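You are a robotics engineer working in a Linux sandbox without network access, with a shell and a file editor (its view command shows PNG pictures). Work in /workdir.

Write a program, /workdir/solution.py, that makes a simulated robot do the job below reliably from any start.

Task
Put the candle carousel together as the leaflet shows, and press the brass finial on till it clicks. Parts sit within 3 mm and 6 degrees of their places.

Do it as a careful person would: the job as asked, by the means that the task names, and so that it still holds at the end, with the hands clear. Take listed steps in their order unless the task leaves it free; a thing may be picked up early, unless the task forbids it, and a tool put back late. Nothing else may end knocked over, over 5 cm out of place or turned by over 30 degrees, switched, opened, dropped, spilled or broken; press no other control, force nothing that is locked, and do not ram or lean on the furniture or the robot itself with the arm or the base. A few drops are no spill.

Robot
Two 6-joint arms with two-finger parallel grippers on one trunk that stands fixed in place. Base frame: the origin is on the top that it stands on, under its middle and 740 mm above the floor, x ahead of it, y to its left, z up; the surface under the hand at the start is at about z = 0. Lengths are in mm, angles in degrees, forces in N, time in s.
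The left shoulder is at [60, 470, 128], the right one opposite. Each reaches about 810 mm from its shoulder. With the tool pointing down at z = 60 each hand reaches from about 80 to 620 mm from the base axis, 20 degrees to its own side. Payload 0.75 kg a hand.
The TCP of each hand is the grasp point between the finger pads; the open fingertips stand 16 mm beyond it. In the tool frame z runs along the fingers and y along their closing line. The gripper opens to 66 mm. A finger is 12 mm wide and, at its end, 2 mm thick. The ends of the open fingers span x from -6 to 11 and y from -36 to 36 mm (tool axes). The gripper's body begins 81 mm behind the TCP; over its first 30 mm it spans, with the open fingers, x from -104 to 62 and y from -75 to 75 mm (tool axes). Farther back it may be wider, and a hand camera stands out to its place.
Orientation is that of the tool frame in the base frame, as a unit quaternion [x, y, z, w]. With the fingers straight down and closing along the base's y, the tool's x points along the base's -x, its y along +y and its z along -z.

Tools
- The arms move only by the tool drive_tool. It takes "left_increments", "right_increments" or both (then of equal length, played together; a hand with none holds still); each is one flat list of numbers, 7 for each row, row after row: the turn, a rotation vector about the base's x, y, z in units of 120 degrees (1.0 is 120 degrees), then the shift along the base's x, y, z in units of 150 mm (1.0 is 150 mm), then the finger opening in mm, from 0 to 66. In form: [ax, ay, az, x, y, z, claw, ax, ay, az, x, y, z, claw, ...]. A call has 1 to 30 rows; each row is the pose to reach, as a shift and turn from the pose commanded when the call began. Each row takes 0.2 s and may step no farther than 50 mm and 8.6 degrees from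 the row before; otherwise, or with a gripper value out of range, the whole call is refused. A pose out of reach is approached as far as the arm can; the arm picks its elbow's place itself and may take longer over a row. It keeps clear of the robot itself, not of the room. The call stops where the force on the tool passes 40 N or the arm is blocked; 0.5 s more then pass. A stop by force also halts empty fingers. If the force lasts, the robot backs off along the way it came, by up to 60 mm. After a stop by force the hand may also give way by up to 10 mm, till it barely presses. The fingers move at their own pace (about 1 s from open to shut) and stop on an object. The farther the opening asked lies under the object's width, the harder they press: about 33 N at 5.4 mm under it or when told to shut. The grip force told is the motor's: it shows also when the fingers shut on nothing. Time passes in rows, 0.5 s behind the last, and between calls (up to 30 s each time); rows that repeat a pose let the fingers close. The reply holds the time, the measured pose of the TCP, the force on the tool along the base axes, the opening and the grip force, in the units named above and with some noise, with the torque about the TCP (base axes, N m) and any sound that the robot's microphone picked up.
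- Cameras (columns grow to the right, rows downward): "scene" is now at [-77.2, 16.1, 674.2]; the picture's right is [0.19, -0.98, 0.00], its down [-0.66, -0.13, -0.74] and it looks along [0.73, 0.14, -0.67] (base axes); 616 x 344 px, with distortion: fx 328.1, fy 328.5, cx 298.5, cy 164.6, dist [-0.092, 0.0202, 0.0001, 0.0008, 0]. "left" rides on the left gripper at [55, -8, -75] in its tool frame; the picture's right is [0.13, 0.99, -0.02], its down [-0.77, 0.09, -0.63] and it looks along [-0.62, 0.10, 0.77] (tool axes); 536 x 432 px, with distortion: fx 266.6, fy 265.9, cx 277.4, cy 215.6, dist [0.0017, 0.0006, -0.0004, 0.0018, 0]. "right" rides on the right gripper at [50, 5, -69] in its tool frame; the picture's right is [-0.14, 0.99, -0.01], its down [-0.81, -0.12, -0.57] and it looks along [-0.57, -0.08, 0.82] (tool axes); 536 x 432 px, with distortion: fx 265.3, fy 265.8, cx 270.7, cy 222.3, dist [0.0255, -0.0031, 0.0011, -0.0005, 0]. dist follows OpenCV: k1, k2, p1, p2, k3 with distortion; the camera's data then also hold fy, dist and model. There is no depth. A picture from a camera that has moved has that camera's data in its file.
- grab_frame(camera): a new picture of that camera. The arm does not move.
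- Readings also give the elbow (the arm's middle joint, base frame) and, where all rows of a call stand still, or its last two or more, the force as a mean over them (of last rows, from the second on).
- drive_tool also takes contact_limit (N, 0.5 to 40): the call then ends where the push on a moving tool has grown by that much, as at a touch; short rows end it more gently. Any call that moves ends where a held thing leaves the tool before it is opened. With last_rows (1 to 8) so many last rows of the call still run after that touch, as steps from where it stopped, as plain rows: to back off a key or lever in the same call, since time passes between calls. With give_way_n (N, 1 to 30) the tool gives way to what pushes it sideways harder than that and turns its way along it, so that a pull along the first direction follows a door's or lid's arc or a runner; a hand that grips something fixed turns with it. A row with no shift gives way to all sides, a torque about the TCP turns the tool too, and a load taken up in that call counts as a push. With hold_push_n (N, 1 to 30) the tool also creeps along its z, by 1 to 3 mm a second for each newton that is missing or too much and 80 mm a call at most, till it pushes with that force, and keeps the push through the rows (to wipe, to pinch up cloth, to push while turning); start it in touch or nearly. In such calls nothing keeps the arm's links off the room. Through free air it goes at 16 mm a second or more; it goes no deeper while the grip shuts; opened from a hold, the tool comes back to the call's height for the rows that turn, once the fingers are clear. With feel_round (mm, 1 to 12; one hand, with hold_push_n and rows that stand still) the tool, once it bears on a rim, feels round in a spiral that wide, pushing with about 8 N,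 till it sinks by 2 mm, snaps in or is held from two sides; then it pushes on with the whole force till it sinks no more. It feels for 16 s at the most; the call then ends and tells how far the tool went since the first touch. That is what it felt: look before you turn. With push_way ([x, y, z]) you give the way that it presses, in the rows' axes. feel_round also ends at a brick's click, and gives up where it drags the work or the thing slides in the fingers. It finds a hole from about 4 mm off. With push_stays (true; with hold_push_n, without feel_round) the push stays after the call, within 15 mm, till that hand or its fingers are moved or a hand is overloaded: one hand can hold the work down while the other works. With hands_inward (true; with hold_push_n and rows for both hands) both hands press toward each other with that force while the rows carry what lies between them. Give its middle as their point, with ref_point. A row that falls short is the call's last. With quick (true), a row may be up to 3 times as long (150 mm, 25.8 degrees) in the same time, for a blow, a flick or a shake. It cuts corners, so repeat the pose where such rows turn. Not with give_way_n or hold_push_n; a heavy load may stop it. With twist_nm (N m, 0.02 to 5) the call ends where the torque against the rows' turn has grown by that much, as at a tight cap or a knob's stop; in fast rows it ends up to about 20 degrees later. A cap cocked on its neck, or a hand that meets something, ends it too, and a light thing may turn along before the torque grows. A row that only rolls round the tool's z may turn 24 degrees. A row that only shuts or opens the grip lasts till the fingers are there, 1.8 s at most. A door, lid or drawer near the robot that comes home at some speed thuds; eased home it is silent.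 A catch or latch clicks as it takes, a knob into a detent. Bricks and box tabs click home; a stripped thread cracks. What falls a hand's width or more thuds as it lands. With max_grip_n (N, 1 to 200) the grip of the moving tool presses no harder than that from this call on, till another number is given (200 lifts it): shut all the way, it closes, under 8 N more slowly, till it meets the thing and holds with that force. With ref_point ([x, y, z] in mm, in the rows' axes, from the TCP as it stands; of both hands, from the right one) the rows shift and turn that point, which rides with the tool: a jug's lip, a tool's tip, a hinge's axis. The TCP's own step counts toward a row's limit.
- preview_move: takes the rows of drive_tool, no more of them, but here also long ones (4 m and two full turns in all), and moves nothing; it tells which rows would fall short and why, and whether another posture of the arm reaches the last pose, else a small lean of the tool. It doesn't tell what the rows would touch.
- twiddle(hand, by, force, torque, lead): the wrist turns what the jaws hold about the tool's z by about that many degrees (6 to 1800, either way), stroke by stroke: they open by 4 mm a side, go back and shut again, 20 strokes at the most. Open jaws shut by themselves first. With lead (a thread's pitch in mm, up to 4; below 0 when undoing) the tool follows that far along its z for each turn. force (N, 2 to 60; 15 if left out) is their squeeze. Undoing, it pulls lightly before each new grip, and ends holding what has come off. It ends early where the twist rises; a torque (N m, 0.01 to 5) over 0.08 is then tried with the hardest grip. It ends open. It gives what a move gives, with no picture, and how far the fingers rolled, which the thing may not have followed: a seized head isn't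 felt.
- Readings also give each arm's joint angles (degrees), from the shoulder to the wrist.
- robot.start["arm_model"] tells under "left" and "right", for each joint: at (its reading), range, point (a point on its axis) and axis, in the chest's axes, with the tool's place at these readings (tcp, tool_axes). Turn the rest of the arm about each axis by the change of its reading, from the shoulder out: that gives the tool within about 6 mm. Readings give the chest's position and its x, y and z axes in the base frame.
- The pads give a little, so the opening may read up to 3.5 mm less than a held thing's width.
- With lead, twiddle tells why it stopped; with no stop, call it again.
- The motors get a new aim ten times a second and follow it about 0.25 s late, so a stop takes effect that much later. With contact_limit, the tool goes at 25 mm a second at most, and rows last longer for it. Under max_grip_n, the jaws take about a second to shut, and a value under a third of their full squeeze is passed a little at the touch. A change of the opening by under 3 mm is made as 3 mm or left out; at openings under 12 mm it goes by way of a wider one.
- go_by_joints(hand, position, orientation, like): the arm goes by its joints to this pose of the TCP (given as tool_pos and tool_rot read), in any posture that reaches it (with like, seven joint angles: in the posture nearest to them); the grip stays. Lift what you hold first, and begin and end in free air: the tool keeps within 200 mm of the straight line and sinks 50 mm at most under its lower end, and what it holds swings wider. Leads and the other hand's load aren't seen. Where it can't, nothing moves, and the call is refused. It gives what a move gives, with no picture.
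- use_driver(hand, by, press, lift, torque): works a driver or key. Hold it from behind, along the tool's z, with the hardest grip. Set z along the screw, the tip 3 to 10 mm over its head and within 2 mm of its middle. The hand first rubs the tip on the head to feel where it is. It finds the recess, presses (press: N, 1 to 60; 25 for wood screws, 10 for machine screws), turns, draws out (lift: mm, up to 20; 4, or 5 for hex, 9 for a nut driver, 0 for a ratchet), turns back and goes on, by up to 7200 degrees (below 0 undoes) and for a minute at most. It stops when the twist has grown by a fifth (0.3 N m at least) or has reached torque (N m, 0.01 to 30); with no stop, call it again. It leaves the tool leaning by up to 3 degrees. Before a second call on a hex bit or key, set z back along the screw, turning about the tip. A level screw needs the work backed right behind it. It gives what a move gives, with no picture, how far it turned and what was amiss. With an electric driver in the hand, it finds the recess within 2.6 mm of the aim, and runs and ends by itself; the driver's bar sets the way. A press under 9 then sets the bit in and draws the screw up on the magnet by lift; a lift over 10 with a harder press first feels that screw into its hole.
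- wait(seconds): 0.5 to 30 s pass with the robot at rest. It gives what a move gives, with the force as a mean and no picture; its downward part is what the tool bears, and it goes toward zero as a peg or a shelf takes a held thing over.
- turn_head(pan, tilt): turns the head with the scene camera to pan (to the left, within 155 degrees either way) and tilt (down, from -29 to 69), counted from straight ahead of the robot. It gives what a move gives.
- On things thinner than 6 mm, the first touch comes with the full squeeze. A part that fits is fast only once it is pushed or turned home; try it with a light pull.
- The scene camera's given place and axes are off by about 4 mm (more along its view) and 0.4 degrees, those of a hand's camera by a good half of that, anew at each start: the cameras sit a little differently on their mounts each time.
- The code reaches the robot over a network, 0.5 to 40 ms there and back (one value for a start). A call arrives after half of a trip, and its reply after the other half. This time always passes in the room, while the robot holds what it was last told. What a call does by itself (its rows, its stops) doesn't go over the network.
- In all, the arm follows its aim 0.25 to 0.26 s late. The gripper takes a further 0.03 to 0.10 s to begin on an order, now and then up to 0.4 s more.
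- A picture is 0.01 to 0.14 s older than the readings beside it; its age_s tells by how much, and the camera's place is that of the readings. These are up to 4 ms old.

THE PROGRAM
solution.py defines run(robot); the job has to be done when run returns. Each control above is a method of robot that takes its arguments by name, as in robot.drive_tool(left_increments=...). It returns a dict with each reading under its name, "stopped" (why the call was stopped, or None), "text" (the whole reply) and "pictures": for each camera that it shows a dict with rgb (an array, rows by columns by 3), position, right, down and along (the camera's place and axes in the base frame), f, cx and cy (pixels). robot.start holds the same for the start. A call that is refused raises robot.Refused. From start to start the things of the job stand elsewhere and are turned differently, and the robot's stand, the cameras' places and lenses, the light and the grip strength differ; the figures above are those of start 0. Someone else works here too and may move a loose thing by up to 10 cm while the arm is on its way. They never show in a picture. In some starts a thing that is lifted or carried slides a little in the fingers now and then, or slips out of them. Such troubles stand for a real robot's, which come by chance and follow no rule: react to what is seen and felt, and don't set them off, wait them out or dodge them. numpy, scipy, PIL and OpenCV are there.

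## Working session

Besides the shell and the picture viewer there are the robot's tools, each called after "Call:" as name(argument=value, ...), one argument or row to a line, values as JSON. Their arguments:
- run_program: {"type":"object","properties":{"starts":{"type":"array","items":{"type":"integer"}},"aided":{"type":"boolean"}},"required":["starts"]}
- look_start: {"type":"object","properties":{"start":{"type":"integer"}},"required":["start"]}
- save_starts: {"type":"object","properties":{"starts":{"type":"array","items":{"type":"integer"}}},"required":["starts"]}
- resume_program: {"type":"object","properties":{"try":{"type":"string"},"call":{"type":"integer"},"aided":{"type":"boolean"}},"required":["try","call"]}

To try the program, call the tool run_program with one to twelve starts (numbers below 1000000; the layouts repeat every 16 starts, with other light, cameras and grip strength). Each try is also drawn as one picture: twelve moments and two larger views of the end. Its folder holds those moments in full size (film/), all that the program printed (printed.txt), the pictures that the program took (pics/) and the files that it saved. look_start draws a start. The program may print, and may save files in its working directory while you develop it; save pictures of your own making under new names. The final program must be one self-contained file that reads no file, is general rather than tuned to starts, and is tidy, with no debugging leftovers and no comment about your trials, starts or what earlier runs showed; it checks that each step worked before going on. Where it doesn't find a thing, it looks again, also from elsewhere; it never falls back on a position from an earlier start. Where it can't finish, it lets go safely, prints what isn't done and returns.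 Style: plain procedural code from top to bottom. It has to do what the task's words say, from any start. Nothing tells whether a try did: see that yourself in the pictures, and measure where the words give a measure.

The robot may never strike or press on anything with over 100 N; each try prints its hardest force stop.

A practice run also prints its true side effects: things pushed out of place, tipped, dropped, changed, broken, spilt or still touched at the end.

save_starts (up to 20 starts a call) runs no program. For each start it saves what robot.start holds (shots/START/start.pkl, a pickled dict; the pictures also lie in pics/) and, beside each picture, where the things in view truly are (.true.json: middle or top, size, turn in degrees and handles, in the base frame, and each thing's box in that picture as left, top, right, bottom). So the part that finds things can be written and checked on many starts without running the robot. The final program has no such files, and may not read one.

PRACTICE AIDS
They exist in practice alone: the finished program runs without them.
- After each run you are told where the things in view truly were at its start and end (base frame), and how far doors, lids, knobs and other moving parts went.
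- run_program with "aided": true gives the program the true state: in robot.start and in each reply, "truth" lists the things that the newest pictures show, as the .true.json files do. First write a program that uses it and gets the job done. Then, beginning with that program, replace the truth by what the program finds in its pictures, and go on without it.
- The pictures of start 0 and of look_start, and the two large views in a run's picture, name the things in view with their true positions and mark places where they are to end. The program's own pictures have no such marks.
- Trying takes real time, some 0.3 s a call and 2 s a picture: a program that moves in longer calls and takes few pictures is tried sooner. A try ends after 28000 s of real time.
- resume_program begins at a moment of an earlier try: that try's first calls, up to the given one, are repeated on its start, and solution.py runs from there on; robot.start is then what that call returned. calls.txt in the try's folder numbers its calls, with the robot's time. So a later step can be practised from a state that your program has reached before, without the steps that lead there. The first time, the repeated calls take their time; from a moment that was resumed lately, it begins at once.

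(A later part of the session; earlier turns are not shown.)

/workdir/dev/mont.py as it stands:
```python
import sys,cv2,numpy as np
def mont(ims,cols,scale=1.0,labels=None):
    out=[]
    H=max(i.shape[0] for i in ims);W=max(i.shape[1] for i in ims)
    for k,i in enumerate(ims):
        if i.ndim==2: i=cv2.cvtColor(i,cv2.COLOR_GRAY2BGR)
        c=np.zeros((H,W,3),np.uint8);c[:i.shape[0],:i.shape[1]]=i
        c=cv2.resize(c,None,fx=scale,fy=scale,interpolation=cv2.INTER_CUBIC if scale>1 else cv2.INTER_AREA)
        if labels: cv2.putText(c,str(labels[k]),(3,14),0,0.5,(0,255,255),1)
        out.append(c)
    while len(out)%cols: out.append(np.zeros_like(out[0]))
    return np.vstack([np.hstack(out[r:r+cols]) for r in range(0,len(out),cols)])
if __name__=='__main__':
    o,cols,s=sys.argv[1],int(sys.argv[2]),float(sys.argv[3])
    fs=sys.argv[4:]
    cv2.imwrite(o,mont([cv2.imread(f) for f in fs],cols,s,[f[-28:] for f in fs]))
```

```bash
cd /workdir && sed -n 1,45p dev/src/80_looking.py && cat dev/src/50_seeing.py && cat tmp/t22.py tmp/t27.py tmp/t7.py
```

```text
# ---------------------------------------------------------------- looking

def take_view(world, arm):
    """A new picture from a hand's camera, or from the head's if no arm is given."""
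    camera = arm.name if arm else "scene"
    view = new_view(world, world.robot.grab_frame(camera=camera)["pictures"][camera], arm)
    if arm and arm.gap > 65 and not arm.fingers.known:
        arm.fingers.known = track(world, arm.fingers, [view], 0.5)
    return view


def track(world, thing, views, least=0.33):
    """Refines a thing's pose from the views, if it shows in them about where it is thought to be.

    Only its peg tells which way up a vane is, and only its tip a lying candle, so both ways are tried."""
    match = fit(world, thing, views)
    if not thing.seat and (thing.name == "vane" or thing.name == "candle" and place_of(thing)[2, 2] < 0.7):
        turn_over(world, thing)
        twin = fit(world, thing, views)
        note("twin", thing.name, twin.quality - match.quality)  # DEV
        if twin.quality > match.quality + 0.015:
            match = twin
        else:
            turn_over(world, thing)
    found = match.quality * match.count / (match.count + 8) > least
    before = place_of(thing)  # DEV
    if found:
        adopt(world, match)
    note("track", thing.name, found, match.quality, match.count, untwist(inverse(before) @ place_of(thing)) / errors(1, 1))  # DEV
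    return found


def viewpoint(world, room, arm, points, wants, distance, liking, screen=None):
    """The posture from which an arm's camera sees most of what is wanted, and how well it sees each point.

    liking rates places for the camera; the screen is more balls that will be in the way."""
    random, count = world.random, 5000
    targets = points[random.choice(len(points), count, p=wants / wants.sum())]
    tools = pointing(heading(targets - SHOULDERS[arm.name]) + random.uniform(-70, 70, count),
                     random.uniform(-10, 75, count), random.normal(0, 60, count))
    sights = unit(random.uniform((-0.4, -0.4, 1), (0.4, 0.3, 1), (count, 3))) * random.uniform(1, 1.6, (count, 1)) * distance
    tools[:, :3, 3] = targets - (tools @ arm.camera.pose @ shift(sights))[:, :3, 3]
    joints = joints_for(arm, tools, 1)
    joints = np.vstack([posture(arm), joints[(leeway(joints) > 6) & (tools[:, 2, 3] > room.floor + ROOMY + 10)]])
    cameras = tool_at(arm, joints) @ arm.camera.pose
# ---------------------------------------------------------------- fitting shapes to the edges in pictures

OPPONENT = np.array([[1 / 3, 1 / 3, 1 / 3], [0.8, -0.8, 0], [0.45, 0.45, -0.9]], np.float32)


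def blur(image, sigma):
    return cv2.GaussianBlur(image, (0, 0), sigma)


def read_at(image, pixels, how=cv2.INTER_LINEAR):
    return cv2.remap(image, pixels.astype(np.float32), None, how)


def new_view(world, picture, arm):
    """Keeps a picture, with the place it was taken from as a thing in the filter."""
    view = world.views.pop(0) if len(world.views) == KEPT_VIEWS else new_thing(world, "view")
    world.views.append(view)
    if arm is None:
        put(world, view, world.head, shift(-HEAD) @ camera_reading(picture), 1, 0.1)
    else:
        put(world, view, arm.camera, np.eye(4), 0.1, 0.03)
    attach(world, view, world.table)
    view.picture, view.arm, view.colours = picture, arm, {}
    view.robot = carried(inverse(place_of(view)), np.vstack([arm_balls(a, posture(a), visible_hand(a.gap)) for a in world.arms]))
    return developed(view)


def developed(view):
    """Adds to a view its light and its edges."""
    rgb = np.asarray(view.picture["rgb"], np.float32) / 255
    view.light = blur(rgb ** 2.2, 0.6) @ OPPONENT.T
    tone = blur(rgb, 0.8) @ OPPONENT.T
    dx, dy = (cv2.Sobel(tone, -1, *way, scale=1 / 8) / (tone[..., :1] + 0.1) for way in ((1, 0), (0, 1)))
    xx, yy, xy = ((a * b).sum(2) for a, b in ((dx, dx), (dy, dy), (dx, dy)))
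    view.grain = {0: np.dstack([xx - yy, 2 * xy]) / (xx + yy + 0.02 ** 2)[..., None]}
    return view


def grain(view, sigma):
    """How clearly an edge passes near each pixel, with its normal as a doubled angle."""
    if sigma not in view.grain:
        view.grain[sigma] = blur(view.grain[0], sigma) * np.float32(np.hypot(1, sigma / 2))
    return view.grain[sigma]


def doubled(tangents):
    x, y = np.moveaxis(unit(tangents), -1, 0)
    return np.stack([y * y - x * x, -2 * x * y], -1)


def project(view, points):
    """Pixels of points that are given in the camera's frame."""
    lens, depth = view.picture, np.maximum(points[..., 2], 1e-3)
    k1, k2, p1, p2 = map(float, lens["dist"][:4])
    x, y = np.clip(points[..., 0] / depth, -1.8, 1.8), np.clip(points[..., 1] / depth, -1.4, 1.4)
    r = x * x + y * y
    gain = 1 + r * (k1 + k2 * r) + 2 * (p1 * y + p2 * x)
    return np.stack([lens["f"] * (x * gain + p2 * r) + lens["cx"], lens["fy"] * (y * gain + p1 * r) + lens["cy"]], -1)


def in_picture(view, pixels):
    return ((pixels > 5) & (pixels < np.array(view.picture["rgb"].shape[1::-1]) - 6)).all(-1)


def hidden(form, eye, points, margin=0.0):
    """Which of the points a shape hides from the eye; all in the shape's frame."""
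    rays, centres = points - eye, form.centres - eye
    along, reach = unit(rays) @ centres.T, form.radii + abs(margin)
    i, j = np.nonzero(((centres ** 2).sum(1) - along ** 2 < reach ** 2) & (along - reach < norm(rays, axis=1)[:, None]))
    closing = np.einsum("kpc,kc->kp", form.normals[j], rays[i])
    share = (form.offsets + margin - form.normals @ eye)[j] / np.where(abs(closing) < 1e-9, 1e-9, closing)
    through = np.where(closing < 0, share, 0).max(1, initial=0) < np.where(closing >= 0, share, 1).min(1, initial=1)
    return np.bincount(i[through], minlength=len(points)) > 0


def behind_balls(bulk, points):
    """Which of the points lie behind the balls, as seen from the origin."""
    along = np.clip(unit(points) @ bulk[:, :3].T, 15, norm(points, axis=1)[:, None])
    return (norm(along[..., None] * unit(points)[:, None] - bulk[:, :3], axis=2) < bulk[:, 3] + 0.7).any(1)


def behind_things(world, eye, points, but=()):
    """Which of the points in the room are hidden by known things."""
    lost = np.zeros(len(points), bool)
    for body in world.bodies:
        if body.known and not any(body is other for other in but):
            back = inverse(place_of(body))
            lost |= hidden(body.shape, apply(back, eye), apply(back, points), 0.7)
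    return lost


def outline(form, eye):
    """The edge samples that face the eye or form the silhouette, and which samples do the latter."""
    sight = unit(eye - form.point)
    a, b = (sight * form.first).sum(1), (sight * form.second).sum(1)
    rim = ((a > 0) != (b > 0)) & (form.kind <= CREASE)
    return np.nonzero(rim | ((np.minimum(a, b) > 0.1) & (form.kind > OUTLINE)))[0], rim


def showing(world, view, thing, most=400):
    """The thing's edge samples that should show in a view, about three pixels apart."""
    form, T, camera = thing.shape, place_of(thing), place_of(view)
    M = inverse(camera) @ T
    eye = inverse(M)[:3, 3]
    picks = outline(form, eye)[0]
    pixels = project(view, apply(M, form.point[picks]))
    lengths = norm(project(view, apply(M, form.point[picks] + form.along[picks])) - pixels, axis=1)
    steps = np.minimum(lengths / 3, 1) * in_picture(view, pixels)
    picks = picks[np.diff(np.floor(np.cumsum(steps * min(1, most / (steps.sum() + 1))) + 1e-6), prepend=0) > 0]
    points = form.point[picks] + 0.15 * (form.first[picks] + form.second[picks])
    if thing.name == "fingers":
        return picks
    return picks[~(hidden(form, eye, points) | behind_balls(view.robot, apply(M, points))
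                   | behind_things(world, camera[:3, 3], apply(T, points), [thing]))]


def imaged(view, form, M, picks):
    """Pixels and tangents of edge samples, and how the pixels follow a shift, a turn and growth of the shape."""
    points = form.point[picks]
    pixels = project(view, apply(M, points))
    D = np.stack([project(view, apply(M, points + way * 0.01)) - pixels for way in np.eye(3)], -1) * 100
    J = np.concatenate([D, np.cross(points[:, None], D), D @ points[..., None]], 2)
    return pixels, (D @ form.along[picks, :, None])[..., 0], J


def match_edges(view, form, M, picks, reach):
    """For each sample: how far off the picture's edge lies, how clear it is, and what moves the sample toward it."""
    pixels, tangents, J = imaged(view, form, M, picks)
    along = unit(tangents)
    across = along[:, ::-1] * [1, -1]
    across *= np.sign(np.einsum("ni,nij,nj->n", across, J[..., :3], form.outward[picks]) + 1e-9)[:, None]
    ticks = np.arange(-reach - 1, reach + 1.01, 0.5)
    spots = pixels[:, None] + across[:, None] * ticks[:, None]
    profile = sum(read_at(view.light, spots + along[:, None] * k, cv2.INTER_CUBIC) for k in (-1.2, 0, 1.2))
    slope = profile[:, 2:] - profile[:, :-2]
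    step = norm(slope, axis=2) * np.where((form.kind[picks, None] == HOLE) & (slope[..., 0] < 0), 0.4, 1)
    clarity = np.maximum(0, (read_at(grain(view, 0), spots[:, 2:-2]) * doubled(along)[:, None]).sum(2))
    clarity *= (step[:, 1:-1] >= step[:, :-2]) & (step[:, 1:-1] > step[:, 2:])
    best, rows = (clarity * np.exp(-0.75 * (ticks[2:-2] / reach) ** 2)).argmax(1), np.arange(len(picks))
    a, b, c = (step[rows, best + k] for k in range(3))
    off = ticks[best + 2] + 0.25 * np.clip((a - c) / np.minimum(a - 2 * b + c, -1e-6), -1, 1)
    return off, clarity[rows, best], np.c_[np.einsum("ni,nij->nj", across, J), np.ones(len(picks))]


def nudged(M, d):
    return M @ twist(d[:6]) @ np.diag([1 + d[6]] * 3 + [1])


def rough_fit(world, form, sights, root):
    """Searches the whole range of doubt for the errors that lay the shape on edges."""
    flows = []
    for sight, rows in zip(sights, root):
        picks = some(sight.picks, min(150, len(sight.picks)))
        pixels, tangents, J = imaged(sight.view, form, sight.M, picks)
        flows.append((sight.view, pixels, doubled(tangents), J @ rows[:7]))
    flow = np.vstack([f[3].reshape(-1, root.shape[2]) for f in flows])
    power, ways = np.linalg.eigh(flow.T @ flow * 2 / len(flow))
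    swing, ways = np.sqrt(power[power > 0.1]), ways[:, power > 0.1]
    if swing.max(initial=0) < 1.5:
        return []
    tries = np.vstack([0 * swing, world.random.normal(size=(int(min(4000, 150 * swing.max())), len(swing)))])
    for sigma in (s for s in (6, 6, 3, 3, 3, 1.5, 1.5, 1.5) if s <= max(1.5, swing.max() / 2)):
        errs = tries @ ways.T
        score = sum((read_at(grain(view, sigma), pixels + (J @ errs.T).transpose(2, 0, 1)) * normals).sum((1, 2))
                    for view, pixels, normals, J in flows) * 2 / len(flow) - 0.004 * (errs ** 2).sum(1)
        best = tries[np.argsort(-score)[:20]]
        scatter = world.random.normal(size=(400, len(swing))) * np.minimum(0.5, 0.5 * sigma / swing)
        tries = np.vstack([best, np.repeat(best, 20, 0) + scatter])
    return [ways @ best[0]]


def fine_fit(form, sights, root, z):
    """Draws the shape onto the nearest edges, from the given errors on."""
    for reach in (4, 3, 2, 2):
        found = [match_edges(s.view, form, nudged(s.M, rows @ z), s.picks, reach) for s, rows in zip(sights, root)]
        J = np.vstack([f[2] @ rows for f, rows in zip(found, root)])
        wanted, clarity = np.hstack([f[0] for f in found]) + J @ z, np.hstack([f[1] for f in found])
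        for _ in range(4):
            weight = 2 * clarity / (1 + ((wanted - J @ z) * 4 / reach) ** 2)
            firmness = J.T @ (J * weight[:, None]) + np.eye(len(z))
            z = np.linalg.solve(firmness, J.T @ (weight * wanted))
    hits = clarity * (abs(wanted - J @ z) < 0.9)
    return Record(quality=hits.mean(), count=len(hits), errors=z, firmness=firmness)


def fit(world, thing, views):
    """Lays a thing's shape on the edges in the views. Tells how well it fits; changes nothing."""
    form, T = thing.shape, place_of(thing)
    sights = [Record(view=view, picks=showing(world, view, thing), M=inverse(place_of(view)) @ T) for view in views]
    sights = [sight for sight in sights if len(sight.picks) >= 8]
    if not sights:
        return Record(quality=0.0, count=0)
    H = np.zeros((len(sights), 8, len(world.spread)))
    H[:, :6] = [adjoint(inverse(T)) @ (leverage(world, thing) - leverage(world, sight.view)) for sight in sights]
    H[:, 6, 0] = thing.name not in FIXED_SIZE
    H = H.reshape(-1, len(world.spread))
    misfit = [*errors(0.8, 0.3), 0.02, 0.3] if thing.name in FURNITURE[1:] else [*errors(0.12, 0.1), 0.003, 0.2]
    S = H @ world.spread @ H.T + np.diag(np.tile(misfit, len(sights)) ** 2)
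    root = np.linalg.cholesky(S)
    parts = root.reshape(len(sights), 8, -1)
    starts = [np.zeros(len(S))] + rough_fit(world, form, sights, parts)
    best = max((fine_fit(form, sights, parts, z) for z in starts), key=lambda f: f.quality - 0.002 * f.errors @ f.errors)
    best.gain = np.linalg.solve(root, H @ world.spread).T
    return best


def adopt(world, match):
    """Takes a fit into the filter."""
    world.spread -= match.gain @ (np.eye(len(match.errors)) - inverse(match.firmness)) @ match.gain.T
    world.spread = (world.spread + world.spread.T) / 2
    correct(world, match.gain @ match.errors)


# find(name) on survey dumps
import sys; sys.path.insert(0,'/workdir/dev')
import lib
from lib import *
from multiprocessing import Pool
def job(f):
    w,views=undump(f[len('/workdir/runs/'):-4]); t0=time.time(); NOTES.clear()
    miss=sorted({p.name for p in w.parts if not p.known}); n=sum(not p.known for p in w.parts)
    if n>4 or not n: return None
    for least in (.9,.85,.8):
        for name in miss: find(w,name,views,least)
        NOTES.append(('find','/'))
    return f"{f.split('/')[3][-3:]} {f[-15:-11]} {n} "+' '.join(fmt(a[1:4]+a[6:]) for a in NOTES if a[0]=='find')+f' {time.time()-t0:.0f}s'
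F=[f for p in sys.argv[1:] for f in sorted(glob.glob('/workdir/runs/'+p+'*_survey.pkl'))]
for r in Pool(2).imap(job,F):
    if r: print(r,flush=True)
import sys; sys.path.insert(0,'/workdir/dev')
import lib
from lib import *
ims=[]
for run,at in (('026_start144',(541,454)),('026_start156',(599,498))):
  for f in sorted(glob.glob(f'runs/{run}/world_*survey.pkl'))[0:12:4]:
    w,views=undump(f[5:-4]); p=named(w,'finial')[0]; z=place_of(w.table)[2,3]
    L=[unexplained(w,v) for v in views]; g=guesses(w,'finial',L); near=norm(apply(g,p.shape.middle)[:,:2]-at,axis=1)<15
    poses,sc=best_guesses(w,'finial',views,19); d=norm(apply(poses,p.shape.middle)[:,:2]-at,axis=1)
    print(f[-15:],'guesses near',near.sum(),'top',sc[:4],'near',sc[d<15][:5])
    for i in np.nonzero(d<15)[0][:3]:
        for pose in lookalikes(p,poses[i],i):
            m=try_at(w,p,pose,views); print('    ',apply(pose,p.shape.middle).round(),pose[:3,2],m.quality,m.count)
    vs=sorted([v for v in views if in_picture(v,project(v,apply(inverse(place_of(v)),np.array([*at,z+10.]))))],key=lambda v:norm(place_of(v)[:3,3]-[*at,0]))[:3]
    for v in (vs*3)[:3]:
        ims.append(draw(w,v,[p],crop=([*at,z+10],40),size=200,dots=False))
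        px=project(v,apply(inverse(place_of(v)),np.array([*at,z+10.])))
        im=cv2.getRectSubPix(likeness(v,BRASS).astype(np.float32),(60,60),tuple(px.tolist()))[::-1,::-1]; ims.append(cv2.cvtColor(cv2.resize((im*255).astype(np.uint8),(200,200)),cv2.COLOR_GRAY2BGR))
out(ims,6)
# search benchmark: all candidates with truth labels
import sys; sys.path.insert(0,'dev')
import lib
from lib import *
from multiprocessing import Pool
def job(f):
    s=int(re.search(r'start(\d+)',f)[1]); ref=fresh(s%16); w,views=undump(f[5:-4]); rows=[]; t0=time.time()
    old=lib.best_guesses; cur={}
    def bg(world,name,views,count):
        p,sc=old(world,name,views,count); cur['p'],cur['s']=p,sc; return p,sc
    ot=lib.try_at
    def ta(world,thing,pose,views):
        m=ot(world,thing,pose,views)
        if m.count:
            mid=apply(pose,thing.shape.middle); i=norm(apply(cur['p'],thing.shape.middle)-mid,axis=1).argmin()
            d,a=min((norm((middle_of(b)-mid)[:2]),angle(place_of(b)[:3,2],pose[:3,2])) for b in named(ref,thing.name))
            rows.append((s,thing.name,cur['s'][i],m.quality,m.count,d,a,mid,pose[2,2]))
        return m
    lib.best_guesses,lib.try_at=bg,ta; lo=lib.look_over; lib.look_over=lambda *a:views
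    try: survey(w,10)
    finally: lib.best_guesses,lib.try_at,lib.look_over=old,ot,lo
    o=f'{s}({s%16}) {time.time()-t0:.0f}s missing {[b.name for b in w.bodies if not b.known]}'; used=[]
    for b in w.bodies:
        if b.known and b.name!='leaflet':
            r=min((r for r in named(ref,b.name) if not any(r is u for u in used)),key=lambda r:norm(middle_of(r)-middle_of(b))); d=norm((middle_of(r)-middle_of(b))[:2]); a=angle(place_of(r)[:3,2],place_of(b)[:3,2])
            if d<15: used.append(r)
            if d>15 or 25<a<(155 if b.name in('pillar','cross') else 181): o+=f' | {b.name} {middle_of(b).round()} d{d:.0f} a{a:.0f}'
    return o,rows
if __name__=='__main__':
    fs=[sorted(g)[0] for p in sys.argv[1:] for d in sorted(glob.glob('runs/'+p)) if (g:=glob.glob(d+'/world_*survey.pkl'))]; R=[]
    for o,rows in Pool(2).imap(job,fs): print(o,flush=True); R+=rows
    pickle.dump(R,open('tmp/cands.pkl','wb'))
```

```bash
cd /workdir && cat dev/lib.py && grep -n "finial" dev/src/*.py | grep -v "^dev/src/90" && ls runs/026_start144 | head -50 && df -h /workdir | tail -1
```

```text
# dev: load the program's sources + helpers
import sys,glob,pickle,json,time,os,copy
os.environ.setdefault('OMP_NUM_THREADS','1'); os.environ.setdefault('OPENBLAS_NUM_THREADS','1')
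sys.path.insert(0,'/workdir/dev')
for f in sorted(glob.glob('/workdir/dev/src/*.py')): exec(compile(open(f).read(),f,'exec'))
from mont import mont
np.set_printoptions(precision=2,suppress=True,linewidth=170); cv2.setNumThreads(1)
SC=np.array([0.9702, 1.0955, 1.0056, 1.0739, 1.0433, 1.0585, 1.0462, 1.0195, 0.9737, 1.0246, 0.9927, 1.0282, 1.0179, 0.9927, 1.023, 0.9702])*.9535
def survey_log(s): return pickle.load(open(glob.glob(f'/workdir/runs/00[78]_start{s}/log.pkl')[0],'rb'))
TN={'carousel base':'base','spindle turntable':'spindle','toadstool':'toadstool','little fir tree':'tree','turned pillar':'pillar','little candle':'candle','top cross':'cross','vane hub':'hub','carousel vane':'vane'}
def truth(s):
    out=[]
    for f in glob.glob(f'/workdir/shots/{s}/pics/*.true.json')+glob.glob(f'/workdir/shots/{s+16}/pics/*.true.json'):
        for t in json.load(open(f))['things']:
            t['name']=TN.get(t['name'],t['name'])
            if not any(o['name']==t['name'] and norm(np.array(o['centre'])-t['centre'])<3 for o in out): out.append(t)
    return out
def draw(world,view,things=None,k=1.0,crop=None,size=300,dots=True):
    im=np.ascontiguousarray(view.picture['rgb'][...,::-1]); H,W=im.shape[:2]; mid=np.array([W/2,H/2]); out=(int(W*k),int(H*k))
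    if crop is not None:
        Q=apply(inverse(place_of(view)),np.array(crop[0],float)); mid=project(view,Q); k=size/(2*crop[1]*view.picture['f']/max(Q[2],30)); out=(size,size)
    if view.arm is not None: k=-k
    A=np.array([[k,0,out[0]/2-k*mid[0]],[0,k,out[1]/2-k*mid[1]]]); im=cv2.warpAffine(im,A,out,flags=cv2.INTER_CUBIC)
    im=np.clip(im*(235/max(np.percentile(im,99),60)),0,255).astype(np.uint8)
    for t in (things or [b for b in world.bodies if b.known]) if dots else ():
        uv=project(view,apply(inverse(place_of(view))@place_of(t),t.shape.point[showing(world,view,t)]))
        for p in uv: cv2.circle(im,tuple(((A@np.r_[p,1])*16).round().astype(int).tolist()),10,(255,0,0) if t.name[-4:] in('tray','flet') else (0,255,0),-1,cv2.LINE_AA,4)
    return im
def out(ims,cols,name='a',**kw): cv2.imwrite(f'/workdir/tmp/{name}.png',mont(ims,cols,**kw))
NOTES=[]
def note(*a): NOTES.append(a)
def fmt(a): return ' '.join(f'{x:.2f}' if isinstance(x,(float,np.floating)) else str(x) for x in a)
COL={GREEN:(60,160,60),ORANGE:(0,140,255),RED:(50,50,200),WALNUT:(50,60,90),WHITE:(235,235,235),BRASS:(30,170,200),WOOD:(120,170,210),GREY:(128,128,128)}
def load(s):
    return pickle.load(open(f'/workdir/tmp/world{s}.pkl','rb'))
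def ortho(w,az=0,el=90,mid=(480,0,0),k=.6,size=(700,330),bulk=None,only=None):
    im=np.full((size[1],size[0],3),(200,170,150),np.uint8); R=(turn(Z,az)@turn(Y,el))[:3,:3]  # x=view dir
    P=[];C=[];Rr=[]
    for b in w.bodies:
        if b.known and (only is None or b.name in only):
            p=apply(place_of(b),b.shape.skin); c=np.array([COL[i] for i in b.shape.paint])*(0.75 if 'tray' in b.name else 1)*(0.8+0.2*np.sin(p[:,2:]/6)); P.append(p);C.append(c);Rr.append(np.full(len(p),6 if b.name=='leaflet' else 2.4 if 'tray' in b.name else 1.3))
    if bulk is not None: P.append(bulk[:,:3]);C.append(np.full((len(bulk),3),60)+np.random.default_rng(0).integers(0,50,(len(bulk),1)));Rr.append(bulk[:,3])
    P=(np.vstack(P)-mid)@R;C=np.vstack(C);Rr=np.hstack(Rr)
    for i in np.argsort(-P[:,0]): cv2.circle(im,(int((size[0]/2-k*P[i,1])*16),int((size[1]/2-k*P[i,2])*16)),int(Rr[i]*k*16),C[i].tolist(),-1,cv2.LINE_AA,4)
    return im
def fresh(s):
    """planner test world from the old search results"""
    o=load(s); st=o.robot.start; w=new_world(Record(wait=lambda **k:st,grab_frame=lambda camera:st),0); w.robot=None; correct(w,np.r_[o.size-1,np.zeros(6*SLOTS)]); w.table.pose=o.table.pose; w.table_edges=o.table_edges
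    for b,c in zip(*(sorted(x.bodies,key=lambda b:b.name) for x in (w,o))):
        b.pose,b.known=c.pose,c.known
        if b.name=='vane' and b.pose[2,2]<0: b.pose=b.pose@shift(Z*5.7)@turn(X,180)@shift(-Z*5.7)
    if s in(2,12): w.bodies[1].pose=w.bodies[1].pose@shift(X*65*w.size)
    for b in w.parts:
        if b.name in('pillar','candle') and b.pose[2,2]<.9: b.known=False
    for b in w.parts:
        if not b.known:
            b.pose=inverse(w.table.pose)@seat_pose(free_seats(w,b.name,RACKS)[0]) if b.name in RACKS else shift([560,520,9])@turn(Z,170)@turn(Y,87); b.known=True
    for a in w.arms: a.reading=np.array([0,-35,128,0,72,0.]); a.pose=frames(a,posture(a))[-1]
    return w
def undump(pattern):
    w,views=pickle.load(open(sorted(glob.glob(f'/workdir/runs/{pattern}*.pkl'))[0],'rb'))
    for v in w.views: v.colours={}; developed(v)
    return w,views
def snapshot(*a): pass
def dump(*a): pass
_SH={}
def moment(pattern):
    """world and views from a replay dump: moment('023_start120/w/1089_held')"""
    f=pattern if pattern.startswith('/') else sorted(glob.glob(f'/workdir/runs/{pattern}*.pkl'))[0]
    w,views=pickle.load(open(f,'rb'))
    if not _SH: _SH.update({k:make() for k,make in SHAPES.items()})
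    for k,s in w.shapes.items():
        vars(s).update(vars(_SH[k]))
        if k not in FIXED_SIZE:
            for field in ("point","offsets","centres","radii","corners","skin","middle","radius"): setattr(s,field,getattr(s,field)*w.size)
    for v in w.views+[a.lens for a in w.arms]: v.picture['rgb']=cv2.imread(v.picture['file'])[...,::-1].copy()
    for v in views: v.colours={}; developed(v)
    return w,views
dev/src/10_geometry.py:1:"""Puts the candle carousel together in the leaflet's order and presses the finial home."""
dev/src/25_parts.py:56:def finial_shape():
dev/src/25_parts.py:99:          "candle": candle_shape, "cross": cross_shape, "hub": hub_shape, "vane": vane_shape, "finial": finial_shape,
dev/src/25_parts.py:104:         ("vane", 6), ("finial", 1))
dev/src/25_parts.py:109:    ("hub", (0, 90)), ("finial", (87, 0)), *((name, (0,)) for name in ("cross", *FURNITURE)))}
dev/src/25_parts.py:120:         "finial": ("spindle", shift([Z * 140]), 12)}
dev/src/25_parts.py:121:LOCKED_BY = {"spindle": "cross", "pillar": "cross", "cross": "hub", "hub": "finial"}
dev/src/60_search.py:10:           "pillar": 0.52, "tree": 0.54, "finial": 0.57, "candle": 0.66}
dev/src/80_looking.py:158:    """Counts a part as fitted if it is so near to the bottom of one of its seats; the finial must have clicked."""
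dev/src/80_looking.py:167:            if height_over(seat, part) < within and (part.name != "finial" or world.clicked):
dev/src/80_looking.py:210:        for name in ("spindle", "cross", "hub", "toadstool", "tree", "candle", "pillar", "vane", "finial"):
dev/src/85_plans.py:9:         "finial": (21.4, ROUND, ((0, 25.6),))}
calls.txt
film
film.png
log.txt
motion.pkl
pics
printed.txt
replies.pkl
snaps.pkl
solution.py
world_0055_survey.pkl
world_0066_survey.pkl
world_0081_survey.pkl
world_0096_survey.pkl
world_0685_survey.pkl
world_0700_survey.pkl
world_0715_survey.pkl
world_1234_trouble.pkl
world_1247_survey.pkl
world_1264_survey.pkl
world_1280_survey.pkl
world_1280_trouble.pkl
world_1292_survey.pkl
world_1309_survey.pkl
world_1325_survey.pkl
world_1325_trouble.pkl
world_1336_survey.pkl
world_1351_survey.pkl
world_1368_survey.pkl
world_1368_trouble.pkl
world_1379_survey.pkl
world_1394_survey.pkl
world_1411_survey.pkl
world_1411_trouble.pkl
world_1422_survey.pkl
world_1437_survey.pkl
world_1453_survey.pkl
world_1453_trouble.pkl
world_1464_survey.pkl
world_1480_survey.pkl
world_1496_survey.pkl
world_1496_trouble.pkl
world_1507_survey.pkl
world_1523_survey.pkl
world_1540_survey.pkl
world_1540_trouble.pkl
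world_1552_survey.pkl
world_1569_survey.pkl
world_1585_survey.pkl
world_1585_trouble.pkl
/dev/vda        252G   24G   58G  30% /
```

```bash
cd /workdir && cat dev/src/25_parts.py && sed -n 1,200p dev/src/20_shapes.py
```

```text
# ---------------------------------------------------------------- the things of the job, at their nominal size

def base_shape():
    cup = [(12.9, 24), (12.9, 26.2), (9.5, 28.2), (9.5, 37.1), (10.5, 39.2)]
    return shape(lathe([(102, 0), (105, 3), (105, 11), (101.9, 11.2), (101.9, 24)], WALNUT),
                 lathe([(11.9, 24), (11.9, 26.2)], BRASS), lathe([(4, 26.2), (4, 40), (2.7, 44.1)], GREY),
                 *(lathe(cup, BRASS, at) for at in spokes(4) * 86.1),
                 *(hole(8.27, at + Z * 39.2) for at in spokes(4) * 86.1),
                 *(hole(5.38, at + Z * 24) for at in spokes(4, 0.5) * 66.55))


def spindle_shape():
    return shape(lathe([(47, 0), (47, 11.6)], WHITE), lathe([(10.8, 11.6), (10.8, 21.7), (4.8, 29.7)], WOOD),
                 lathe([(4.8, 29.7), (4.8, 124), (3.35, 124), (3.35, 150.5), (1.5, 152)], BRASS),
                 hole(4.3, X * 30.5 + Z * 11.6), hole(4.3, Z * 11.6 - X * 30.5), hole(4.2, 0 * Z, -Z))


def toadstool_shape():
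    return shape(lathe([(3.45, 0), (4.05, 1), (4.05, 9.4), (9.2, 9.4), (9.2, 15), (7.3, 37)], WHITE),
                 lathe([(13.9, 37), (13.9, 40.2), (12.6, 43.7), (8.9, 49.2), (1.3, 53)], ORANGE))


def tree_shape():
    return shape(lathe([(3.3, 0), (4, 1), (4, 9.5), (8, 9.5), (8, 12.6), (4.1, 13.8), (4.1, 19.5)], WOOD),
                 lathe([(13, 19.5), (13, 22.4), (8.2, 35.6), (10.5, 35.6), (5.2, 49.7), (7.5, 49.7), (0.7, 70)], GREEN))


def pillar_shape():
    half = [(3.7, 0), (5, 1.8), (5, 12), (8.95, 12), (8.95, 20.1), (7, 23), (8.45, 27.7), (6.6, 35.7)]
    return shape(lathe([*half, (8.7, 64.5), *((r, 129 - z) for r, z in half[::-1])], WOOD))


def candle_shape():
    return shape(lathe([(6, 0), (7.05, 1.2), (7.05, 63.1), (3.1, 70.5)], RED))


def cross_shape():
    end = [(75.7, -11), (79, -7.7), (79, 7.7), (75.7, 11)]
    return shape(*(prism(end + [(-x, -y) for x, y in end], 0, 7.7, RED, turn(Z, a)) for a in (0, 90)),
                 *(hole(radius, at + Z * z, facing) for z, facing in ((0, -Z), (7.7, Z))
                   for radius, at in zip((6.2, 5.8, 5.8, 5.8, 5.8), (0 * Z, *spokes(4) * 66.55))))


def hub_shape():
    faces = (shift(Z * 15.7), turn(X, 180))
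    return shape(lathe([(26.5, 0), (26.5, 15.7)], RED), hole(3.7, Z * 15.7), hole(3.7, 0 * Z, -Z),
                 *(square_hole(3.37, face @ turn(Z, a) @ shift(X * 17.7)) for face in faces for a in range(0, 360, 60)))


def vane_shape():
    side = [(52.5, 7.7), (73.9, 23.1), (82, 24.2), (94, 23), (99.7, 15.5)]
    return shape(box((-4.3, 53.9), (-5.72, 5.72), (0, 11.55), WOOD), box((-2.84, 2.84), (-2.84, 2.84), (-14.1, 0), WOOD),
                 prism([(x, -y) for x, y in side] + side[::-1], -1.16, 1.16, WOOD, shift(Z * 5.6) @ turn(X, 29.2)))


def finial_shape():
    return shape(lathe([(9.3, 0), (9.3, 8.3), (5.9, 15.2), (9.3, 19.4), (10.7, 25.6), (9.35, 31.2), (5.3, 35.2),
                        (1, 37.2)], BRASS), hole(4, 0 * Z, -Z))


def tray_shape(xs, ys, *fittings):
    rims = [box(span, ys, (8.3, 12), WOOD) for span in ((xs[0], xs[0] + 4), (xs[1] - 4, xs[1]))]
    rims += [box(xs, span, (8.3, 12), WOOD) for span in ((ys[0], ys[0] + 4), (ys[1] - 4, ys[1]))]
    return shape(box(xs, ys, (0, 8), WOOD), *rims, *fittings, pitch=4)


def pillar_tray_shape():
    return tray_shape((-34, 269), (-39.3, 219.5), *(box((x - 12, x + 12), (-26, 206), (8.3, 21), WOOD) for x in (0, 65)),
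                      *(box((130, 250), (y - 3.8, y + 3.8), (8.3, 18), WOOD) for y in (122, 182)))


def vane_tray_shape():
    return tray_shape((-129.5, 171.5), (-91.7, 165),
                      *(box((x + a, x + b), (-83.5, 83.5), (8.3, 25.8), WOOD)
                        for x in (0, 145) for a, b in ((-10, 10), (-51.7, -44.2))),
                      *(box((x - 12, x + 12), (123, 147), (8.3, 18), WOOD) for x in (-95, -30)))


def leaflet_shape():
    return shape(box((-189, 0), (-211, 211), (0, 2), WHITE), box((-3, 0), (-211, 211), (2, 300), WHITE, turn(Y, -30)),
                 *(prism([(-182, 2), (-4, 2), (-126, 211)], -1, 1, WHITE, shift(Y * y) @ turn(X, 90))
                   for y in (-125, 125)), pitch=10)


def fingers_shape():
    """The outline of the wide open fingers, as the hand's own camera sees it."""
    pieces, facing = [], unit([0.6, 0, -0.8])
    for side in (1, -1):
        a, b, c, d, e = corners = np.array([(-21.49, 38.58, -40), (-1.26, 32.87, 15.61), (8.61, 32.87, 15.61),
                                            (8.61, 35.1, 15.61), (14.66, 48.78, -15)]) * [1, side, 1]
        edges = [line(*ends, facing, facing, outward, CREASE, GREY)
                 for ends, outward in (((a, b), -Y * side), ((b, c), -Y * side), ((d, e), X))]
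        pieces.append((np.vstack(edges), [((corners + corners.mean(0)) / 2, GREY)]))
    return shape(*pieces)


SHAPES = {"base": base_shape, "pillar tray": pillar_tray_shape, "vane tray": vane_tray_shape, "leaflet": leaflet_shape,
          "spindle": spindle_shape, "toadstool": toadstool_shape, "tree": tree_shape, "pillar": pillar_shape,
          "candle": candle_shape, "cross": cross_shape, "hub": hub_shape, "vane": vane_shape, "finial": finial_shape,
          "fingers": fingers_shape}
FIXED_SIZE = ("leaflet", "fingers")
FURNITURE = ("base", "pillar tray", "vane tray", "leaflet")
STEPS = (("spindle", 1), ("tree", 1), ("toadstool", 1), ("pillar", 4), ("candle", 4), ("cross", 1), ("hub", 1),
         ("vane", 6), ("finial", 1))

# The ways in which things can rest; parts are laid down in the first.
RESTS = {name: turn(Y, tilts) for name, tilts in (
    ("spindle", (0, 107)), ("toadstool", (81, 0, 152)), ("tree", (100, 0)), ("pillar", (90, 0)), ("candle", (90, 0)),
    ("hub", (0, 90)), ("finial", (87, 0)), *((name, (0,)) for name in ("cross", *FURNITURE)))}
RESTS["vane"] = turn(Y, (10, 0, -15, 0, 0, -6)) @ turn(X, (-29, 0, -20, 165, 134, -72))

# Where each part belongs: what carries it, its poses there, and how far it slides in.
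CUPS = spokes(4) * 86.1 + Z * 26.2
FIGURE_HOLES = ("spindle", shift([(30.5, 0, 2.2), (-30.5, 0, 2.2)]), 9.4)
HOMES = {"spindle": ("base", shift([Z * 26.2]), 17.9), "toadstool": FIGURE_HOLES, "tree": FIGURE_HOLES,
         "pillar": ("base", shift(spokes(4, 0.5) * 66.55 + Z * 12), 12),
         "candle": ("base", shift(CUPS), 13),
         "cross": ("base", shift([Z * 129]) @ turn(Z, 45), 49.2), "hub": ("spindle", shift([Z * 124]), 28),
         "vane": ("hub", turn(Z, range(0, 360, 60)) @ shift([17.7, 0, 15.7]), 14.1),
         "finial": ("spindle", shift([Z * 140]), 12)}
LOCKED_BY = {"spindle": "cross", "pillar": "cross", "cross": "hub", "hub": "finial"}
FIGURE_BLOCKS = ("vane tray", shift([(-95, 135, 8.6), (-30, 135, 8.6)]), 9.4)
RACKS = {"toadstool": FIGURE_BLOCKS, "tree": FIGURE_BLOCKS,
         "pillar": ("pillar tray", shift([(0, 60 * k, 9) for k in range(4)]), 12),
         "candle": ("pillar tray", shift([(65, 60 * k, 8) for k in range(4)]), 13),
         "vane": ("vane tray", shift([(x, 62 * k, 26) for x in (0, 145) for k in (-1, 0, 1)]) @ turn(Z, 180), 14.1)}


# ---------------------------------------------------------------- building blocks of shapes

OUTLINE, CREASE, INNER, HOLE = range(4)
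GREEN, ORANGE, RED, WALNUT, WHITE, BRASS, WOOD, GREY = range(8)  # the most telling colour first
COMPASS = unit([d for d in product((-1, 0, 1), repeat=3) if any(d)])


def edge_rows(point, along, first, second, outward, kind, colour):
    """Edge samples: place, tangent (as long as the sample), both faces' normals, outward way, kind, colour."""
    columns = [c.reshape(-1, 3) for c in np.broadcast_arrays(point, along, first, second, outward)]
    return np.hstack(columns + [np.tile([kind, colour], (len(columns[0]), 1))])


def line(a, b, first, second, outward, kind, colour):
    count = max(1, round(norm(b - a, axis=-1).max() / 2))
    return np.vstack([edge_rows(a + (b - a) * (i + 0.5) / count, (b - a) / count, first, second, outward, kind, colour)
                      for i in range(count)])


def spokes(count, phase=0.0):
    a = (np.arange(count) + phase) * 2 * np.pi / count
    return np.c_[np.cos(a), np.sin(a), 0 * a]


def lathe(profile, colour, at=(0, 0, 0)):
    """A turned piece from its (radius, height) profile, bottom to top. A piece is (edges, convex solids)."""
    profile = np.array([(0, profile[0][1]), *profile, (0, profile[-1][1])], float)
    steps = np.diff(profile, axis=0)
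    normals = unit(np.c_[steps[:, 1], -steps[:, 0]])
    edges, solids = [], []
    for (r, z), a, b in zip(profile[1:], normals, normals[1:]):
        bend = np.arctan2(a[0] * b[1] - a[1] * b[0], a @ b) / DEG
        if bend > 0 or bend < -50:
            out = spokes(max(24, round(r) * 3))
            first, second = out * a[0] + Z * a[1], out * b[0] + Z * b[1]
            kind = CREASE if bend > 50 else OUTLINE if bend > 0 else INNER
            edges.append(edge_rows(at + out * r + Z * z, np.cross(Z, out) * 2 * np.pi * r / len(out),
                                   first, second, unit(first + second), kind, colour))
    for (r0, z0), (r1, z1), n in zip(profile[1:], profile[2:], normals[1:]):
        if z1 > z0 + 0.3:
            out = spokes(120 if r0 > 20 else 32)
            first, second = (spokes(len(out), phase) * n[0] + Z * n[1] for phase in (-0.5, 0.5))
            edges.append(line(at + out * r0 + Z * z0, at + out * r1 + Z * z1, first, second, unit(first + second),
                              OUTLINE, colour))
            out = spokes(32 if r0 > 20 else 12)
            solids.append((at + np.vstack([out * r0 + Z * z0, out * r1 + Z * z1]), colour))
    return np.vstack(edges), solids


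def loft(bottom, top, colour):
    """A convex piece between two outlines that run anticlockwise as seen from the top."""
    bottom, top = np.array(bottom, float), np.array(top, float)
    sides = unit(np.cross(np.roll(bottom, -1, 0) - bottom, top - bottom))
    up = unit(np.cross(top, np.roll(top, -1, 0)).sum(0))
    edges = []
    for i, after in enumerate(sides):
        side = sides[i - 1]
        edges += [line(top[i - 1], top[i], up, side, unit(side + up), CREASE, colour),
                  line(bottom[i - 1], bottom[i], -up, side, unit(side - up), CREASE, colour),
                  line(bottom[i], top[i], side, after, unit(side + after), CREASE if side @ after < 0.5 else OUTLINE,
                       colour)]
    return np.vstack(edges), [(np.vstack([bottom, top]), colour)]


def prism(corners, low, high, colour, T=np.eye(4)):
    return loft(*(apply(T, np.array([(x, y, z) for x, y in corners])) for z in (low, high)), colour)


def box(xs, ys, zs, colour, T=np.eye(4)):
    return prism([(xs[0], ys[0]), (xs[1], ys[0]), (xs[1], ys[1]), (xs[0], ys[1])], *zs, colour, T)


def hole(radius, at, facing=Z):
    out = spokes(20)
    return edge_rows(at + out * radius, np.cross(Z, out) * radius * np.pi / 10, facing, facing, out, HOLE, GREY), []


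def square_hole(half, T):
    corners, outward = apply(T, spokes(4, 0.5) * half * 2 ** 0.5), spokes(4) @ T[:3, :3].T
    return line(np.roll(corners, 1, 0), corners, T[:3, 2], T[:3, 2], outward, HOLE, GREY), []


def surface(corners, normals, offsets, pitch):
    """Points all over a convex solid."""
    ticks = [np.linspace(a, b, int((b - a) / pitch) + 2) for a, b in zip(corners.min(0), corners.max(0))]
    points = np.stack(np.meshgrid(*ticks), -1).reshape(-1, 3)
    points = points[abs((points @ normals.T - offsets).max(1)) < pitch / 2]
    for _ in range(3):
        beyond = points @ normals.T - offsets
        points = points - normals[beyond.argmax(1)] * beyond.max(1)[:, None]
    return points


def shape(*pieces, pitch=3.0):
    """Joins pieces: edge samples for the cameras, bounding planes for lines of sight, a skin for clearances."""
    edges = np.vstack([piece[0] for piece in pieces])
    solids, colours = zip(*(solid for piece in pieces for solid in piece[1]))
    faces = [np.vstack([unit(np.unique(ConvexHull(s).equations[:, :3].round(5) + 0.0, axis=0)), COMPASS])
             for s in solids]
    normals = np.array([np.resize(f, (max(map(len, faces)), 3)) for f in faces])
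    offsets = np.array([(s @ n.T).max(0) for s, n in zip(solids, normals)])
    centres = np.array([(s.max(0) + s.min(0)) / 2 for s in solids])
    radii = np.array([norm(s - c, axis=1).max() for s, c in zip(solids, centres)])
    for n, offset in zip(normals, offsets):
        for a, b in ((0.2, -0.02), (-0.02, 0.2)):
            edges = edges[((edges[:, :3] + a * edges[:, 6:9] + b * edges[:, 9:12]) @ n.T - offset).max(1) > 0]
    skins = [surface(*solid, pitch) for solid in zip(solids, normals, offsets)]
    skin, paint = np.vstack(skins), np.repeat(colours, [len(s) for s in skins])
    apart = np.unique((skin * 1.3 / pitch).round(), axis=0, return_index=True)[1]
    middle = skin[apart].mean(0)
    return Record(point=edges[:, :3], along=edges[:, 3:6], first=edges[:, 6:9], second=edges[:, 9:12],
                  outward=edges[:, 12:15], kind=edges[:, 15].astype(int), colour=edges[:, 16].astype(int),
                  normals=normals, offsets=offsets, centres=centres, radii=radii, corners=np.vstack(solids),
                  skin=skin[apart], paint=paint[apart], middle=middle, radius=norm(skin - middle, axis=1).max(),
                  aspects=None)


def outside(form, points):
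    """How far points lie outside a shape; below zero they are inside."""
    return (np.einsum("kpc,nc->nkp", form.normals, points) - form.offsets).max(2).min(1)
```

```bash
cd /workdir && for d in runs/02[3-6]_start*; do echo "$(basename $d) $(grep -E 'find finial|track finial|still finial' $d/log.txt | cut -c1-70 | head -6 | awk '{printf "%s | ", $0}' | sed -E 's/ +/ /g; s/\[[^]]*\|/|/g' | cut -c1-260)"; done
```

```text
023_start120 #53 find finial [624. 303. 8.] 0.20 0.61 178 1.02 | #356 still finial 0.50 18 | #675 still finial 0.54 116 | #1075 still finial 0.45 46 | #1244 still finial 0.46 18 | #1260 still finial 0.30 118 | 
023_start121 #53 find finial [393. 550. 3.] 0.23 0.69 189 1.16 | #118 still finial 0.45 47 | #955 track finial True 0.78 65 [ 0.56 1.05 0.51 -1.2 0.43 2.57] | #957 track finial True 0.79 69 [-0.07 -1.15 -0.74 -0.31 -0.3 2.04] | #966 track finial True 0.76 64 [-0.61 -0.62 0
023_start122 #55 find finial [658. 319. 14.] 0.20 0.64 135 1.05 | #631 still finial 0.55 71 | #753 still finial 0.42 85 | #832 still finial 0.47 67 | #848 still finial 0.48 36 | #1216 track finial True 0.77 75 [ 1.51 0.94 1.39 0.43 1.23 -0.6 ] | 
023_start123 #55 find finial [654. 436. 10.] 0.21 0.61 176 1.02 | #1059 still finial 0.50 33 | #1134 track finial True 0.72 64 [ 1.97 -0.85 -3.37 0.27 0.89 -0.81] | #1136 track finial True 0.74 67 [-1.98 1.4 2.2 0.64 0.11 -2.23] | #1155 track finial True 0.74 62 [ 0.24 1.9
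023_start124 #56 find finial [599. 503. 1.] 0.28 0.56 127 0.96 | #832 still finial 0.35 19 | #1055 track finial True 0.70 64 [-0.68 -1.09 1.81 1.05 3.29 -0.87] | #1057 track finial True 0.85 69 [-1.76 -0.13 -1.47 0.36 1.27 4.03] | #1062 track finial True 0.78 65 [-1.39 -0.
023_start125 #78 find finial [597. 348. 22.] 0.48 0.78 123 1.31 | #91 still finial 0.44 48 | #365 still finial 0.59 22 | #781 still finial 0.69 53 | #1157 still finial 0.52 29 | #1191 still finial 0.58 43 | 
023_start126 #55 find finial [472. 376. 13.] 0.30 0.59 140 1.01 | #73 still finial 0.51 19 | #88 still finial 0.53 19 | #402 still finial 0.50 30 | #654 still finial 0.46 19 | #763 still finial 0.53 41 | 
023_start127 #55 find finial [577. 389. 13.] 0.17 0.75 149 1.21 | #67 still finial 0.69 150 | #1173 track finial True 0.84 65 [ 1.8 -0.78 0.86 -0.63 0.84 -0.02] | #1175 track finial True 0.83 68 [-0.6 0.46 -0.53 1.08 0.46 0.22] | #1180 track finial True 0.86 62 [ 0.59 0.66
024_start128 #53 find finial [541. 454. 10.] 0.14 0.49 140 0.80 | #664 still finial 0.54 43 | #727 still finial 0.42 41 | #1162 still finial 0.49 84 | #1216 track finial True 0.80 63 [ 1.17 0.08 0.23 -0.62 -0.52 -5.26] | #1218 track finial True 0.84 67 [-0.25 -0.09 -0.04 -
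024_start129 #54 find finial [587. 393. 11.] 0.18 0.67 149 1.15 | #486 still finial 0.58 54 | #619 still finial 0.46 46 | #690 still finial 0.50 21 | #1126 track finial True 0.78 65 [ 0.1 -3.46 0.53 0.47 0.11 0.95] | #1128 track finial True 0.74 70 [-1.35 0.92 -0.72 -0.1 -
024_start130 #56 find finial [593. 390. 1.] -0.02 0.64 172 1.11 | #67 still finial 0.48 62 | #635 still finial 0.48 66 | #1076 track finial True 0.73 66 [ 0.19 -0.5 -0.16 0.03 0.59 -0.12] | #1078 track finial True 0.80 70 [-0.27 0.03 -0.26 0.04 0.82 -1.09] | #1095 track fi
024_start131 #56 find finial [651. 254. 11.] 0.09 0.55 136 0.89 | #574 still finial 0.44 33 | #715 still finial 0.08 74 | #745 find finial [612. 258. 11.] 0.12 0.57 84 0.90 | #1109 track finial True 0.75 66 [-0.16 -1.12 1.23 -5.82 6.83 -3.3 ] | #1111 track finial True 0.70
024_start132 #59 find finial [610. 359. 7.] 0.14 0.65 160 1.12 | #70 still finial 0.58 85 | #540 still finial 0.77 26 | #639 still finial 0.59 83 | #1145 track finial True 0.78 64 [ 0.11 0.29 1.32 -0.12 0.09 0.62] | #1147 track finial True 0.81 69 [-0.93 -0.03 -1.78 0.3 0.
024_start133 #55 find finial [389. 360. 3.] 0.13 0.71 175 1.17 | #85 still finial 0.58 65 | #577 still finial 0.49 83 | #989 still finial 0.22 15 | #1020 track finial True 0.78 67 [ 1.05 0.14 0.62 -0.18 -0.27 0.08] | #1022 track finial True 0.83 71 [-0.26 0.07 -0.39 -0.15 
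024_start134 #55 find finial [339. 428. 1.] 0.05 0.58 120 0.97 | #66 still finial 0.40 76 | #564 still finial 0.36 58 | #715 still finial 0.52 82 | #1245 still finial 0.58 94 | #1316 track finial True 0.83 65 [0.65 0.78 0.41 0.35 0.72 0.05] | 
024_start135 #56 find finial [631. 480. 9.] 0.15 0.49 145 0.80 | #607 still finial 0.23 34 | #706 still finial 0.39 77 | #1096 track finial True 0.57 64 [ 1.02 -0.06 -0.46 1.65 1.57 -1.93] | #1098 track finial True 0.70 68 [-1.45 -0.01 0.44 -0.05 0.75 -3.22] | #1117 track 
025_start136 #55 find finial [627. 304. 6.] 0.01 0.63 163 1.08 | #108 still finial 0.35 50 | #123 still finial 0.50 108 | #250 still finial 0.54 91 | #286 still finial 0.55 74 | #761 still finial 0.56 124 | 
025_start137 #55 find finial [391. 548. 6.] 0.03 0.69 157 1.16 | #210 still finial 0.55 20 | #366 still finial 0.50 19 | #382 still finial 0.50 19 | #448 still finial 0.50 19 | #673 still finial 0.54 62 | 
025_start138 #55 find finial [660. 313. 14.] -0.14 0.57 112 0.92 | #229 still finial 0.55 11 | #351 still finial 0.55 11 | #366 still finial 0.50 113 | #381 still finial 0.39 29 | #445 still finial 0.51 10 | 
025_start139 #87 find finial [653. 435. 10.] -0.07 0.66 80 1.04 | #118 still finial 0.59 65 | #136 still finial 0.29 11 | #154 still finial 0.51 75 | #169 still finial 0.47 45 | #184 still finial 0.46 43 | 
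025_start140 #54 find finial [602. 500. 1.] 0.09 0.56 178 0.95 | #472 still finial 0.43 36 | #504 still finial 0.44 25 | #1054 still finial 0.47 16 | #1069 still finial 0.49 39 | #1489 still finial 0.47 16 | 
025_start141 #57 find finial [597. 353. 21.] 0.99 0.72 117 1.17 | #287 still finial 0.62 60 | #421 still finial 0.71 36 | #663 still finial 0.64 30 | #697 still finial 0.70 51 | #846 still finial 0.64 48 | 
025_start142 #55 find finial [472. 377. 11.] 0.20 0.55 141 0.98 | #139 still finial 0.49 102 | #154 still finial 0.58 117 | #171 still finial 0.57 120 | #182 still finial 0.56 73 | #198 still finial 0.49 102 | 
025_start143 #53 find finial [578. 388. 12.] 0.16 0.54 124 0.92 | #574 still finial 0.49 32 | #676 still finial 0.56 99 | #738 still finial 0.24 57 | #825 still finial 0.36 64 | #1222 track finial True 0.70 67 [ 2.05 1.15 -1.21 -0.54 0.95 1.59] | 
026_start144 
026_start145 #55 find finial [589. 393. 10.] 0.19 0.58 123 1.00 | #597 still finial 0.45 23 | #1081 track finial True 0.74 65 [-0.29 -3.2 -0.12 0.15 0.4 -2.76] | #1083 track finial True 0.75 70 [-0.64 0.11 -0.1 0.01 0.33 1.86] | #1089 track finial True 0.77 62 [ 0.03 0.08 
026_start146 #57 find finial [596. 390. -2.] 0.19 0.65 141 1.10 | #690 still finial 0.63 103 | #1155 track finial True 0.78 66 [ 0.58 -0.59 0.13 0.04 0.6 2.59] | #1157 track finial True 0.81 68 [-0.32 0.18 -0.01 -0.09 0.73 -3.08] | #1163 track finial True 0.81 58 [-0.23 -0
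026_start147 #81 find finial [653. 252. 11.] -0.05 0.56 95 0.86 | #574 still finial 0.40 98 | #1025 track finial True 0.66 63 [ 1.62 3.12 -0.43 8.44 -2.44 -0.37] | #1027 track finial True 0.72 67 [-0.01 0.06 0.27 -0.13 -0.82 -0.41] | #1034 track finial True 0.72 60 [-0.05 
026_start152 #56 find finial [626. 306. 9.] -0.01 0.55 148 0.92 | #619 still finial 0.45 55 | #815 still finial 0.53 76 | #1093 track finial True 0.70 103 [ 1.02 0.7 1.41 -1.74 -0.07 -0.29] | #1095 track finial True 0.74 96 [-0.9 -0.26 -0.88 0.18 -0. 1.14] | #1100 track fi
026_start153 #55 find finial [384. 543. 2.] -0.08 0.51 213 0.84 | #655 still finial 0.52 47 | #1064 track finial True 0.77 65 [ 1.08 0.45 0.57 -0.54 -0.14 -2.97] | #1066 track finial True 0.75 71 [-0.4 0.08 -0.03 -0.39 0.53 -0.11] | #1071 track finial True 0.76 67 [ 0.05 0
026_start154 #53 find finial [661. 319. 15.] 0.09 0.66 136 1.08 | #640 still finial 0.40 35 | #1138 track finial True 0.72 65 [ 0.55 -2.99 -0.3 0.27 0.56 0.31] | #1140 track finial True 0.74 68 [-0.24 -0.11 -0.18 0.1 1.23 -0.09] | #1145 track finial True 0.76 57 [-0.05 0.0
026_start156 #1646 find finial [599. 496. 7.] 0.43 0.52 82 0.80 | #1649 track finial False 0.38 71 [ 0. 0. 0. -0. -0. -0.] | 
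```

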